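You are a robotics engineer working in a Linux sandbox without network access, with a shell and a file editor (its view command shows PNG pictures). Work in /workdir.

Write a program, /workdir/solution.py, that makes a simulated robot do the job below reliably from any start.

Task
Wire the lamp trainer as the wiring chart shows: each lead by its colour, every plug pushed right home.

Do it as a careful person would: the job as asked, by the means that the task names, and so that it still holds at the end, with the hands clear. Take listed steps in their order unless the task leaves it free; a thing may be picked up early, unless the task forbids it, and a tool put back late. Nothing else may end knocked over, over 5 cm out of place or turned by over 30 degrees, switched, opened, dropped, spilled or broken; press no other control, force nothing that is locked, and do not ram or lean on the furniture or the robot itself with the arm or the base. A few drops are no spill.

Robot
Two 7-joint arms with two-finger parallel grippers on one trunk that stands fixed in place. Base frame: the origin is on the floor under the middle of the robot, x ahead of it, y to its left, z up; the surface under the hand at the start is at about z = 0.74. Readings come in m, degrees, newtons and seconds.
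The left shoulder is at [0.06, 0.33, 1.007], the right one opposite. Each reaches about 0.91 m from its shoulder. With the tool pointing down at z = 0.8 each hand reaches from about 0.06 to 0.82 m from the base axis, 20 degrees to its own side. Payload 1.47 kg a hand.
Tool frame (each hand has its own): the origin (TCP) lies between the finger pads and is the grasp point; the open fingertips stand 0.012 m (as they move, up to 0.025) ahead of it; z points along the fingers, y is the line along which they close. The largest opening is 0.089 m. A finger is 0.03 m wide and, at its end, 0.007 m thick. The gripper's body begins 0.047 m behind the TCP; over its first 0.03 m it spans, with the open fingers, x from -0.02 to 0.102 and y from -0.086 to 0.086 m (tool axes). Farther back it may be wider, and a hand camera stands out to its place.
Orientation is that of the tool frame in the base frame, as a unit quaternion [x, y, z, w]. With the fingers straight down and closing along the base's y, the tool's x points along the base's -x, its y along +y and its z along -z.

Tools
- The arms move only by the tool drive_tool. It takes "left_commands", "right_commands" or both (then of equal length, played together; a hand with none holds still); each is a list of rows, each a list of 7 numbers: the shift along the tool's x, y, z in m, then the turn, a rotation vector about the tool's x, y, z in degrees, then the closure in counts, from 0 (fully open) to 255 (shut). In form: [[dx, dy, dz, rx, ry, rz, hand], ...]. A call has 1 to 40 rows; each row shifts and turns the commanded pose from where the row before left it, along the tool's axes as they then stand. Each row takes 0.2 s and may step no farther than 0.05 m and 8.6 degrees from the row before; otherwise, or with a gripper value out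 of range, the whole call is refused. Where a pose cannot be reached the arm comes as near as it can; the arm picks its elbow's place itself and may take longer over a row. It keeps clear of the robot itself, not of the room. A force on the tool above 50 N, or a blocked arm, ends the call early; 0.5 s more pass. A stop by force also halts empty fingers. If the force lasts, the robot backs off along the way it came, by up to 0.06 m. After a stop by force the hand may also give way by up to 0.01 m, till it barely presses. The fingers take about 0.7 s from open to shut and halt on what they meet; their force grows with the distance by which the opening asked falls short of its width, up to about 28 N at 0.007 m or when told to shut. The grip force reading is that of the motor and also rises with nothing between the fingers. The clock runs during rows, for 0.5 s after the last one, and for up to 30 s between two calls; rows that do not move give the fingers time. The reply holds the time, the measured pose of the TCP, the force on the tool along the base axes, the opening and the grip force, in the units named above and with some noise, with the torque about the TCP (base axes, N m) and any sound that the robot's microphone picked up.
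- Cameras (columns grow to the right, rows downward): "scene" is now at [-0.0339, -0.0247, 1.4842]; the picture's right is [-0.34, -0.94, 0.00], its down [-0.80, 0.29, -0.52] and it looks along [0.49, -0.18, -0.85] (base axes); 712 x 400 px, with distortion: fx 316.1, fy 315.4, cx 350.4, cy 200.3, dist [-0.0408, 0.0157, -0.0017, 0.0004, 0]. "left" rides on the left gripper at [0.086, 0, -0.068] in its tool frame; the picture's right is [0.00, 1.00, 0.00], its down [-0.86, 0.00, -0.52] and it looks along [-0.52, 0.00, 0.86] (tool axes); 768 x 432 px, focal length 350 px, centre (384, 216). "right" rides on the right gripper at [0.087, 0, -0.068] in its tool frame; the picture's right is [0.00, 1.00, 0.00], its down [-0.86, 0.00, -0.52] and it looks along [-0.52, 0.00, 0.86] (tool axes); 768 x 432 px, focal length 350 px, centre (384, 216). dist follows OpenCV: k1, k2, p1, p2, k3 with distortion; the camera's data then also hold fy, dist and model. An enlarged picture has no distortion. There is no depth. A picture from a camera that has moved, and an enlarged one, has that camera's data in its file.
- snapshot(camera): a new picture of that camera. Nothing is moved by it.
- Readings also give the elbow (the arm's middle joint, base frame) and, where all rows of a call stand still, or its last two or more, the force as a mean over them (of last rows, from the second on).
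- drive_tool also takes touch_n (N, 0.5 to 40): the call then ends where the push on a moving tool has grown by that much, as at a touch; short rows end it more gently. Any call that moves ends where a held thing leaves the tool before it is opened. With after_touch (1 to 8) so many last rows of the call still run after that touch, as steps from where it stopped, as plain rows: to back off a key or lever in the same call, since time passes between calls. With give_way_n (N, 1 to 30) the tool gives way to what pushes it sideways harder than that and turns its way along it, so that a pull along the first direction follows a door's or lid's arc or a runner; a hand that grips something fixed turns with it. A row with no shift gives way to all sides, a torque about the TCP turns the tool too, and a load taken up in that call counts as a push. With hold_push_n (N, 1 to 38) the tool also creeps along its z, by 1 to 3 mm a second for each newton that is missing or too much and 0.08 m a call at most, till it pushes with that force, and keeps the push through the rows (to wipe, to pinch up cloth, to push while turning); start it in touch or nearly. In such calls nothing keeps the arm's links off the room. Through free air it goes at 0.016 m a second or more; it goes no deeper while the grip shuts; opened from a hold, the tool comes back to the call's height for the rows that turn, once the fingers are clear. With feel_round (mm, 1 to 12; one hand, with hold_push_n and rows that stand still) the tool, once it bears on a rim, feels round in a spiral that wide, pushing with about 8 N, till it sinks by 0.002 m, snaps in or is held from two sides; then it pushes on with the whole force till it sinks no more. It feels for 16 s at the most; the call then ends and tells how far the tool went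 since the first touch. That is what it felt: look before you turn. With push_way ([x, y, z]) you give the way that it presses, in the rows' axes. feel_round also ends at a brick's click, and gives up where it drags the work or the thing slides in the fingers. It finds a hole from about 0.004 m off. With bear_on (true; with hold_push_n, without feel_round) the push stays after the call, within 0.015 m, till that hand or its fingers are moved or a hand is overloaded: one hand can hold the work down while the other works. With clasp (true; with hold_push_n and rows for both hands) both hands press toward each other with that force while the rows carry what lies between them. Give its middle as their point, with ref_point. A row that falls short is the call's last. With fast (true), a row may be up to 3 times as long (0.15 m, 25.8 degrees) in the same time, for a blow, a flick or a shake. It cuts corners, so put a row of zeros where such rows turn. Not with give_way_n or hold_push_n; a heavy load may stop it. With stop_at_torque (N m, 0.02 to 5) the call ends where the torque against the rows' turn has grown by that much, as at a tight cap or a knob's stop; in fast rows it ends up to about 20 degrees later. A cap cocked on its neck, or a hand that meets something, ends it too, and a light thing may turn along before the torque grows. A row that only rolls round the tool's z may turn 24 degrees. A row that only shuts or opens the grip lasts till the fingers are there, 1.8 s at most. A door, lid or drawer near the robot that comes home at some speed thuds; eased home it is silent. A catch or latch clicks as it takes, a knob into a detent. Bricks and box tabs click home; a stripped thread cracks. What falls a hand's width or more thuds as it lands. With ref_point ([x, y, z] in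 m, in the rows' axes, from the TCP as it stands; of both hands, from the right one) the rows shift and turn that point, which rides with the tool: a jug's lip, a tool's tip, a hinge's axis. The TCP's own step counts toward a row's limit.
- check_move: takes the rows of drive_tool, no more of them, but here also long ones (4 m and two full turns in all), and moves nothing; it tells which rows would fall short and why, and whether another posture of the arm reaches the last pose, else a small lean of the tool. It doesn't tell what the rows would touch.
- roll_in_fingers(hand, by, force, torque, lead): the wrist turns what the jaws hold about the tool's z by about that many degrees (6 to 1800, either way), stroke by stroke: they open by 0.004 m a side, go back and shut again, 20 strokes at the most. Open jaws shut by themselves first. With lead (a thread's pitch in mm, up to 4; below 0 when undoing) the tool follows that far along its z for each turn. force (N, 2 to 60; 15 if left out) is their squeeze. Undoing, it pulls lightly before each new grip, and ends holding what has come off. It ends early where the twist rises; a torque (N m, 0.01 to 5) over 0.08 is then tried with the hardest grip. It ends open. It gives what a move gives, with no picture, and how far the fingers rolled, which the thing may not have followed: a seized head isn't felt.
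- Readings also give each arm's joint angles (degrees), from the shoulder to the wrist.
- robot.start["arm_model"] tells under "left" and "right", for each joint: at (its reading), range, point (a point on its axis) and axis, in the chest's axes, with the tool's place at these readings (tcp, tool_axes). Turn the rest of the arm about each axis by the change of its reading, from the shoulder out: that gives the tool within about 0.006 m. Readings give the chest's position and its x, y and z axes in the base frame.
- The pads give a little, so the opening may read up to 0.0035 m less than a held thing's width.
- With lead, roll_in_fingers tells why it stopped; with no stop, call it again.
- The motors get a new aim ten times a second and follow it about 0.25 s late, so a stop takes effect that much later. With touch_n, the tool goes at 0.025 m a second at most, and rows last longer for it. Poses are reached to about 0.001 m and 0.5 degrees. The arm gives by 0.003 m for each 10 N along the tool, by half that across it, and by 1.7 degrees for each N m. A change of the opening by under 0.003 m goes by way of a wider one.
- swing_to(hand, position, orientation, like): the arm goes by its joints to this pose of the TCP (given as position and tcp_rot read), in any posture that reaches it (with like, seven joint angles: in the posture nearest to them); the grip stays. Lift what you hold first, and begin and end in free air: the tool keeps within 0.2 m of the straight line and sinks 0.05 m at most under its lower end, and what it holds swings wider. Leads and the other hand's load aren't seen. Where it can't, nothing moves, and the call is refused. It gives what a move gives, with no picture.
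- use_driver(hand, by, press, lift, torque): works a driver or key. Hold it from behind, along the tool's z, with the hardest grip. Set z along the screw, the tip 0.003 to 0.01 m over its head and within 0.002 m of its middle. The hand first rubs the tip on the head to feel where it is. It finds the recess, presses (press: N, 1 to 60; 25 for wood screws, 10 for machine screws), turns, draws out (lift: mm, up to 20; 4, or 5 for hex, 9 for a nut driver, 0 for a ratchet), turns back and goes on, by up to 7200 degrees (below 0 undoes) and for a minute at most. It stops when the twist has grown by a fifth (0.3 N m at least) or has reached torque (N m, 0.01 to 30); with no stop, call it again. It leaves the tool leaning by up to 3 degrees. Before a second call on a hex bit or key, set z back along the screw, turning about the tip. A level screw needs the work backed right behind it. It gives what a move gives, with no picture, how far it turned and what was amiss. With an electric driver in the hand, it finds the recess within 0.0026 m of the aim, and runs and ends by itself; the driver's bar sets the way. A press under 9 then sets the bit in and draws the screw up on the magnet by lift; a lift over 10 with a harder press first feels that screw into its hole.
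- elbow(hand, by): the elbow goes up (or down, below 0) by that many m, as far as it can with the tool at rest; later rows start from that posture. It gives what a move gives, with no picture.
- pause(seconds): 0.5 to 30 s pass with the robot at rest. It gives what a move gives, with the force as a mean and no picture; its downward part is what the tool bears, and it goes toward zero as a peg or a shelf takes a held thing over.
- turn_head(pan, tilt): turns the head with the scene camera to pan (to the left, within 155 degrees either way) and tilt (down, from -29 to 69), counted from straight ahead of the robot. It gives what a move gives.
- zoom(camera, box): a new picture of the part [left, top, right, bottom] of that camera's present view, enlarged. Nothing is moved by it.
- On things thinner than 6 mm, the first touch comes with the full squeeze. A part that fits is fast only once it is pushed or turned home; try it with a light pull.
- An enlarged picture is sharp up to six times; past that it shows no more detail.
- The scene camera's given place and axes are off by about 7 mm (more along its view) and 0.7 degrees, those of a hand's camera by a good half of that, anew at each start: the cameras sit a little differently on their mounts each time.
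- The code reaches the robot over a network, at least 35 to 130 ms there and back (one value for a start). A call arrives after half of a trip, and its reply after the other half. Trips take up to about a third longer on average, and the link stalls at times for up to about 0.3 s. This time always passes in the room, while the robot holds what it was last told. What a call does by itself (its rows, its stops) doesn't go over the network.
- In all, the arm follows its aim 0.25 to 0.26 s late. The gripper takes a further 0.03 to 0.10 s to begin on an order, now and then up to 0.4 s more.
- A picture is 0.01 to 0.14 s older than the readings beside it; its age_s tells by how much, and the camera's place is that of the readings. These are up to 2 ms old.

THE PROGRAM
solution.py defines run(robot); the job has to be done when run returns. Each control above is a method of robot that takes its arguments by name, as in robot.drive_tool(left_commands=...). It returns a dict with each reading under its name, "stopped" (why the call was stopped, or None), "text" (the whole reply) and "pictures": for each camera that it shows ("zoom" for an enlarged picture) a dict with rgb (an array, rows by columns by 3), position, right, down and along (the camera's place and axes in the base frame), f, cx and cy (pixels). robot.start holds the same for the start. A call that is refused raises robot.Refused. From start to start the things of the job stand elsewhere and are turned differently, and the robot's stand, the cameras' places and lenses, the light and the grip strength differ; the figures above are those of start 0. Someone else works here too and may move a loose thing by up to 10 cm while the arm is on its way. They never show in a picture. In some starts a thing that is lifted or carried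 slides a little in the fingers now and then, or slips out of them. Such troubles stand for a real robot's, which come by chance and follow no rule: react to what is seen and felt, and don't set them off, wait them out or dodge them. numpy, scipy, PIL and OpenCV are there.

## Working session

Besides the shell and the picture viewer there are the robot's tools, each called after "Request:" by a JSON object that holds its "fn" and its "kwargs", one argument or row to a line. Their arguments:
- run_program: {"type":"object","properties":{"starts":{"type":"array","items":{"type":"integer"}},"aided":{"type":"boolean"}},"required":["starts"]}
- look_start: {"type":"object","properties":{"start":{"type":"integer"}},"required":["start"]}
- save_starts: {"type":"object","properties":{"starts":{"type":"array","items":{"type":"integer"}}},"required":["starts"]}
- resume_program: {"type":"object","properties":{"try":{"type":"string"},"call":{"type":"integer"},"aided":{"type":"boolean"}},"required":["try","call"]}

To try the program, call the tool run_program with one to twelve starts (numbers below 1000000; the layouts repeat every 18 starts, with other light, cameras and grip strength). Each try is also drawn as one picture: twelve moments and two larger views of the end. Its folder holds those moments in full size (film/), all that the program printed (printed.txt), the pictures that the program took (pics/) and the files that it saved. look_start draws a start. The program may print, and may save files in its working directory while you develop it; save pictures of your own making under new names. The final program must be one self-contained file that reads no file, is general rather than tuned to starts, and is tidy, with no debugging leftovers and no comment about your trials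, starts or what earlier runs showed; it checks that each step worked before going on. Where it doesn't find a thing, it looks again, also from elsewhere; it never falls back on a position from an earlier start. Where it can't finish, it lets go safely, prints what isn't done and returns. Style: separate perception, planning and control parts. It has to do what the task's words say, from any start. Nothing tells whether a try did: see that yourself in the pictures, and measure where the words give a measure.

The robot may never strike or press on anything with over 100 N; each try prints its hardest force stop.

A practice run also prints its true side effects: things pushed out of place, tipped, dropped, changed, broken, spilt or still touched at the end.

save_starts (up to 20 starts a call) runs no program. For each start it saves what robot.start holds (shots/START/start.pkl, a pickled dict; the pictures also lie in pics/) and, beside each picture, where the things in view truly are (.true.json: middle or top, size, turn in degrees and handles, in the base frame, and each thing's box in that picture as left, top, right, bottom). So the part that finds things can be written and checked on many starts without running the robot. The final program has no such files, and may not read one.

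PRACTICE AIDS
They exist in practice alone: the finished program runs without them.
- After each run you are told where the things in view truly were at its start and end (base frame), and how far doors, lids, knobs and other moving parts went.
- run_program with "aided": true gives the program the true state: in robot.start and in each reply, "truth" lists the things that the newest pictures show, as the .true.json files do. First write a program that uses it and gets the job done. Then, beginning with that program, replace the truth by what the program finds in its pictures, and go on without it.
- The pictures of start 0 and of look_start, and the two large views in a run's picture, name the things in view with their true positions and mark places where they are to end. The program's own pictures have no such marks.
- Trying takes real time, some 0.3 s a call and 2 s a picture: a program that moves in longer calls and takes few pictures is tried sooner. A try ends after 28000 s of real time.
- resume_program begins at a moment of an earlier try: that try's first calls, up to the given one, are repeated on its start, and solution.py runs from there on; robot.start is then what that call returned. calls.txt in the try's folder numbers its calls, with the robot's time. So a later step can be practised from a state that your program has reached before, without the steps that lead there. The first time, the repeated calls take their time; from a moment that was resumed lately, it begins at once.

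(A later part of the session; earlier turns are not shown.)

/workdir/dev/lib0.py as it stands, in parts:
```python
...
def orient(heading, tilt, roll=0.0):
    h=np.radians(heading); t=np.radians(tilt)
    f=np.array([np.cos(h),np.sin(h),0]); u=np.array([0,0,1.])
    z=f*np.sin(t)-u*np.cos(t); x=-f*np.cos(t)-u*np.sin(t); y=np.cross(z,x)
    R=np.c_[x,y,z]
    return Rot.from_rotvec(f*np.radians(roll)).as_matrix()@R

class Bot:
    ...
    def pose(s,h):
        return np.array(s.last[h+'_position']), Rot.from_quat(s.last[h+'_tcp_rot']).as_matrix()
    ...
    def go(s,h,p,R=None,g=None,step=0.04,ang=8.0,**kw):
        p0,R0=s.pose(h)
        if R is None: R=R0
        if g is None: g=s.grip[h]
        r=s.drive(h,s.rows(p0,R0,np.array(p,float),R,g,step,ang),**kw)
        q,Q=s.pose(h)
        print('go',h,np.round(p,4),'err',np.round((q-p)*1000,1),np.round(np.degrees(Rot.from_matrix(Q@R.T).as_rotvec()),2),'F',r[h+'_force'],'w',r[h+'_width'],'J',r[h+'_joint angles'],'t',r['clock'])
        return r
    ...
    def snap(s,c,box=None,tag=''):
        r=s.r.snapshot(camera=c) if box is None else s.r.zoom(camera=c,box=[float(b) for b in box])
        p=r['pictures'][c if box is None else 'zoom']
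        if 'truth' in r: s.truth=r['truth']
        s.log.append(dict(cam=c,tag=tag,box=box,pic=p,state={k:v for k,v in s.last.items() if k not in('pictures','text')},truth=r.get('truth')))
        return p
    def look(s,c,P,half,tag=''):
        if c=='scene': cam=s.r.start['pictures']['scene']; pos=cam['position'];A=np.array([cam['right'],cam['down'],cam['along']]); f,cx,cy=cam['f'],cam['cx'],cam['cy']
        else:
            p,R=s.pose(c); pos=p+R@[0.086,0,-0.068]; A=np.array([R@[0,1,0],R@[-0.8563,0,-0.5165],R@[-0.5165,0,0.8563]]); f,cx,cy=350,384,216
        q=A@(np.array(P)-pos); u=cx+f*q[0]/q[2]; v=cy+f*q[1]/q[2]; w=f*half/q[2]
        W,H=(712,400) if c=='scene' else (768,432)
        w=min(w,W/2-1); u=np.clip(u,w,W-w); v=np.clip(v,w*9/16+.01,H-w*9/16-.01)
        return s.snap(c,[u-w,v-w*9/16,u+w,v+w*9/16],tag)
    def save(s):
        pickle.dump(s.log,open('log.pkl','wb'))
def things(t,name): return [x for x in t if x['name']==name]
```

View /workdir/tmp/a.png

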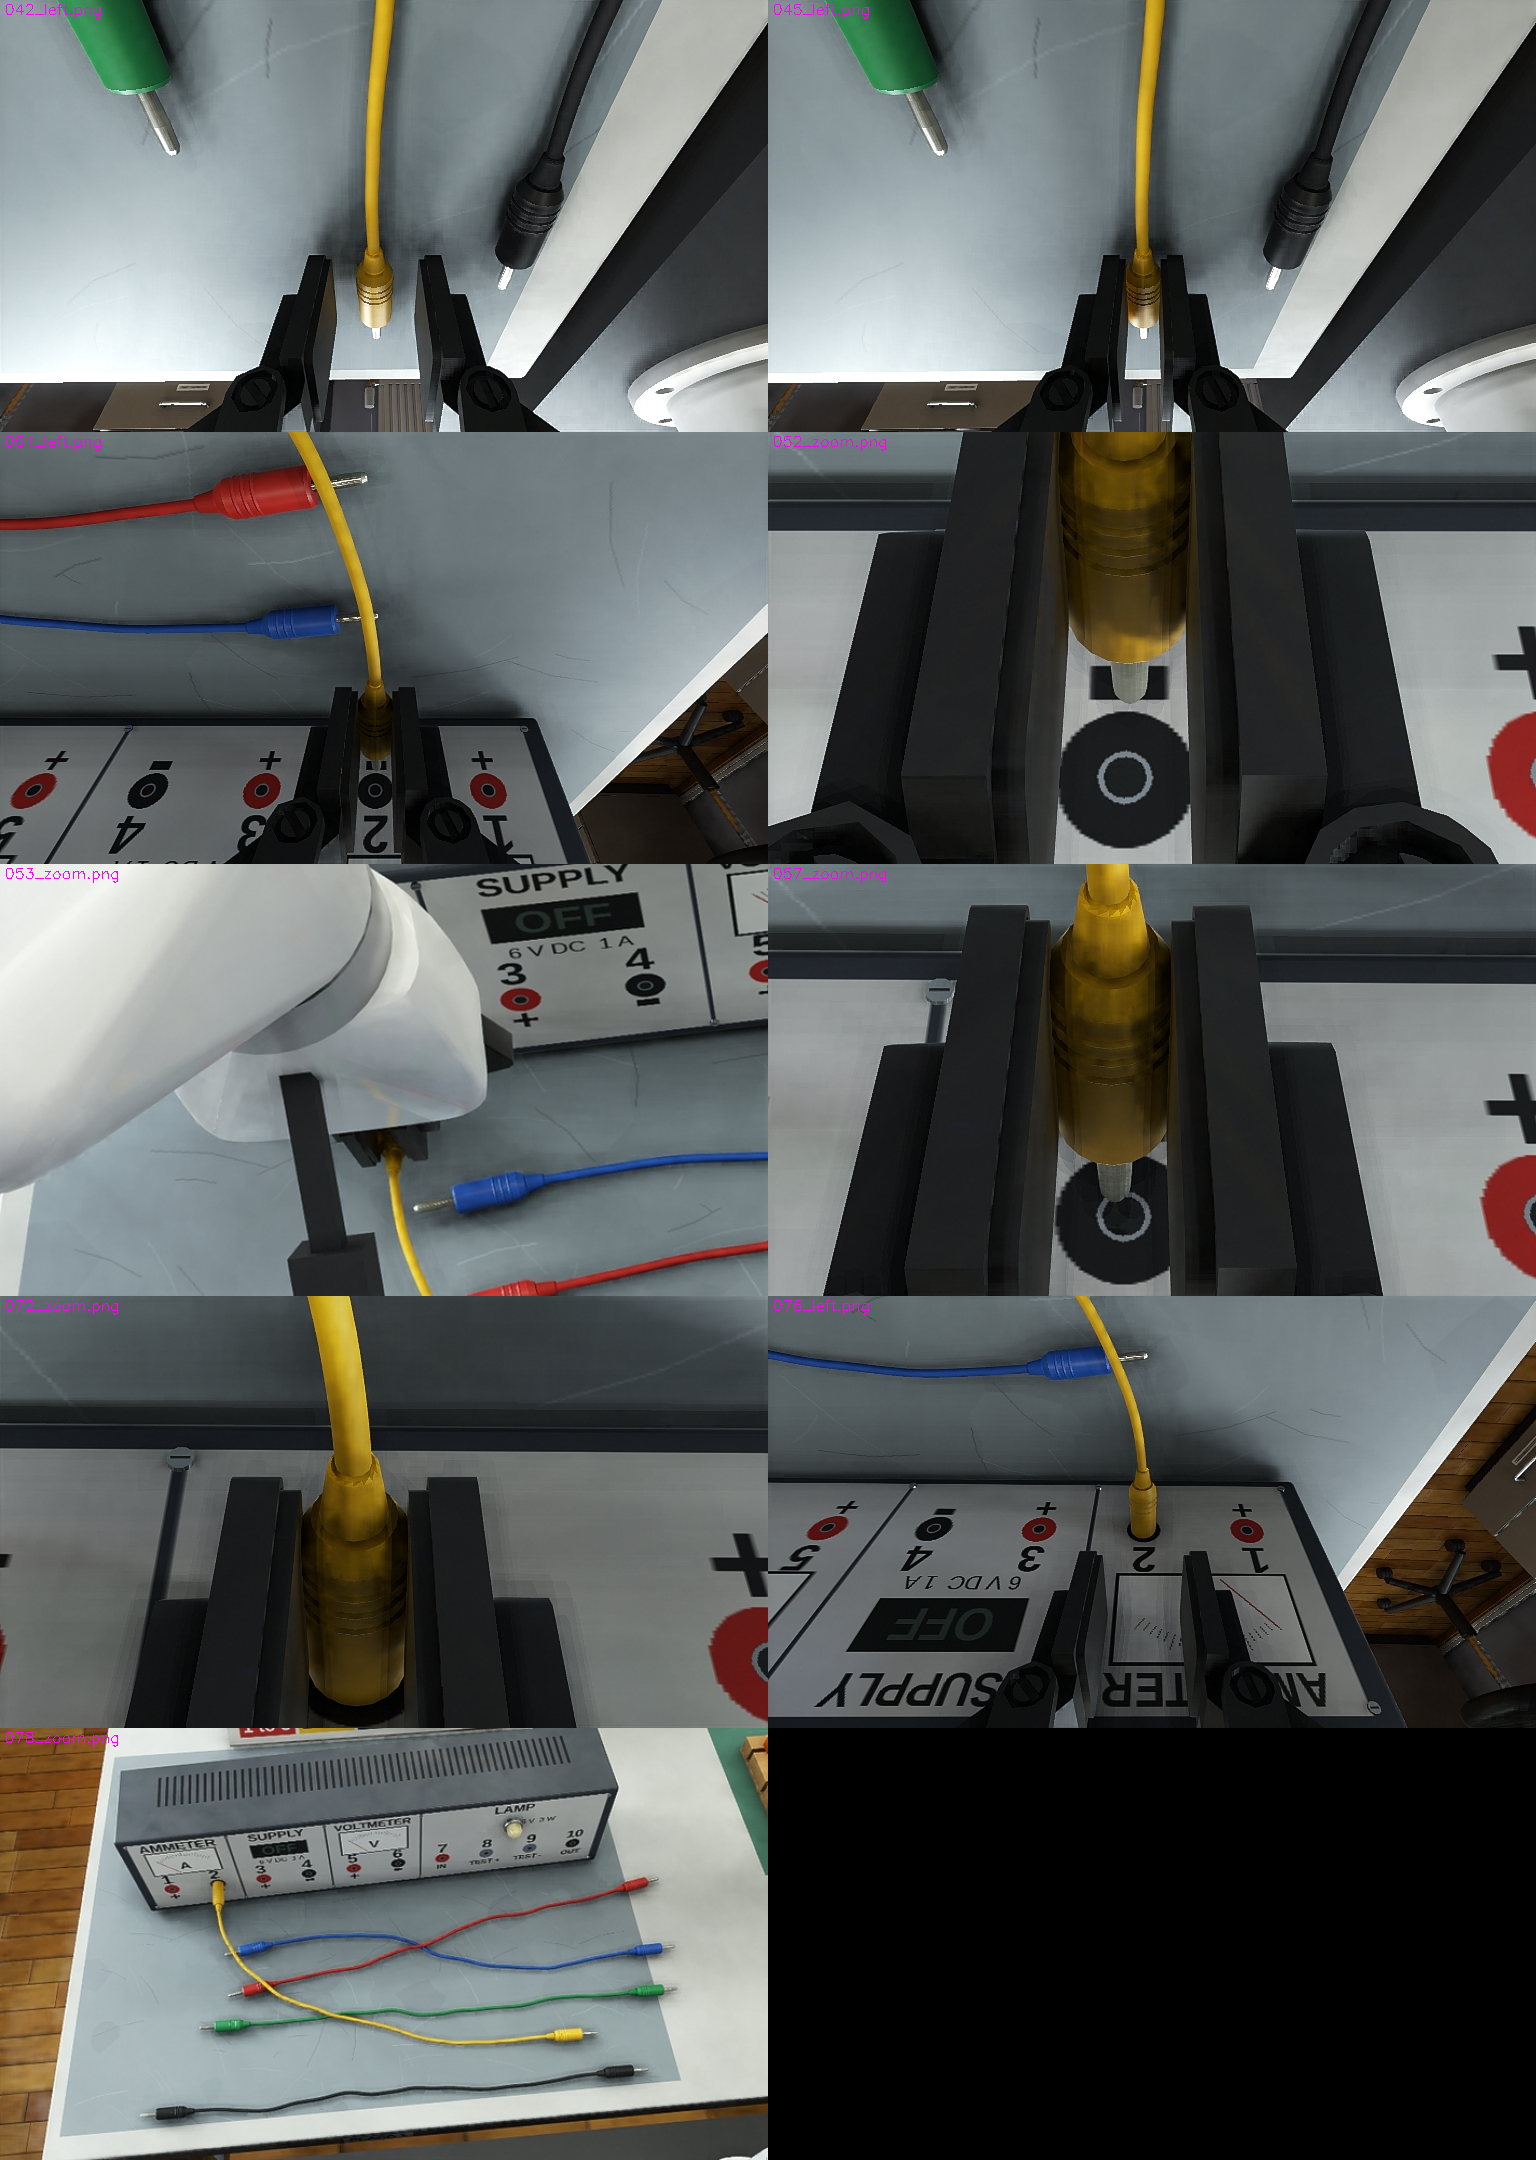

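```bash
cd /workdir; cat > dev/e4.py <<'EOF'
def run(robot):
    b=Bot(robot); T=b.truth
    tr=things(T,'lamp trainer')[0]; yaw=tr['yaw']+90
    f=np.array([np.cos(np.radians(yaw)),np.sin(np.radians(yaw)),0]); l=np.cross([0,0,1],f)
    O=np.array(tr['centre'])-f*0.0424; O[2]=0.785
    park={'left':([0.33,0.36,1.05],orient(40,0)),'right':([0.33,-0.36,1.05],orient(-40,0))}
    try:
        rr={h:b.rows(*b.pose(h),np.array(park[h][0]),park[h][1],180) for h in park}
        n=max(map(len,rr.values()))
        b.last=robot.drive_tool(**{h+'_commands':rr[h]+[[0,0,0,0,0,0,180]]*(n-len(rr[h])) for h in rr}); b.grip={'left':180,'right':180}
        r=robot.turn_head(pan=0,tilt=50); print(r['text'],list(r['pictures']))
        p=b.snap('scene',tag='scene'); robot.start['pictures']['scene']=p
        b.look('scene',O-f*0.12,0.45,'mat')
        b.look('scene',O+f*0.25+[0,0,0.2],0.35,'chart')
        for h,s in (('left',1),('right',-1)):
            for lat,hd,t,ro,d,z in [(0.0,0,25,0,0.17,0.10),(0.03,40,8,0,0.13,0.08),(0.0,10,-10,-18,0.10,0.10),(-0.03,-30,15,15,0.12,0.07),(0.05,0,12,0,0.07,0.045)]:
                c=np.array([np.cos(np.radians(yaw+hd*s)),np.sin(np.radians(yaw+hd*s)),0])
                b.go(h,O+l*lat*s-c*d+[0,0,z],orient(yaw+hd*s,t,ro*s),step=0.049,ang=8.5)
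                b.snap(h,tag='cal')
            for col in (('black','blue') if h=='left' else ('red','green')):
                P=np.array(max(things(T,col+' test plug'),key=lambda x:x['centre'][1]*s)['centre'])
                if h=='left' and col=='black':
                    p0,R0=b.pose(h); R1=orient(90,12)
                    rows=b.rows(p0,R0,P+[0,0,0.15],R1,180,0.3,45)+b.rows(P+[0,0,0.15],R1,P+[0,-0.01,0.023],R1,180,0.3,45)
                    print('check',P,robot.check_move(left_commands=rows)['text'])
                p0,R0=b.pose(h); b.go(h,[p0[0]-0.02,p0[1],0.90],step=0.049)
                b.go(h,[P[0],P[1],0.90],orient(90*s,0),step=0.049,ang=8.5)
                b.snap(h,tag='hover '+col)
            b.go(h,*park[h],step=0.049,ang=8.5)
    finally: b.save()
EOF
cat dev/lib0.py dev/e4.py > solution.py
```

```text
(no output)
```

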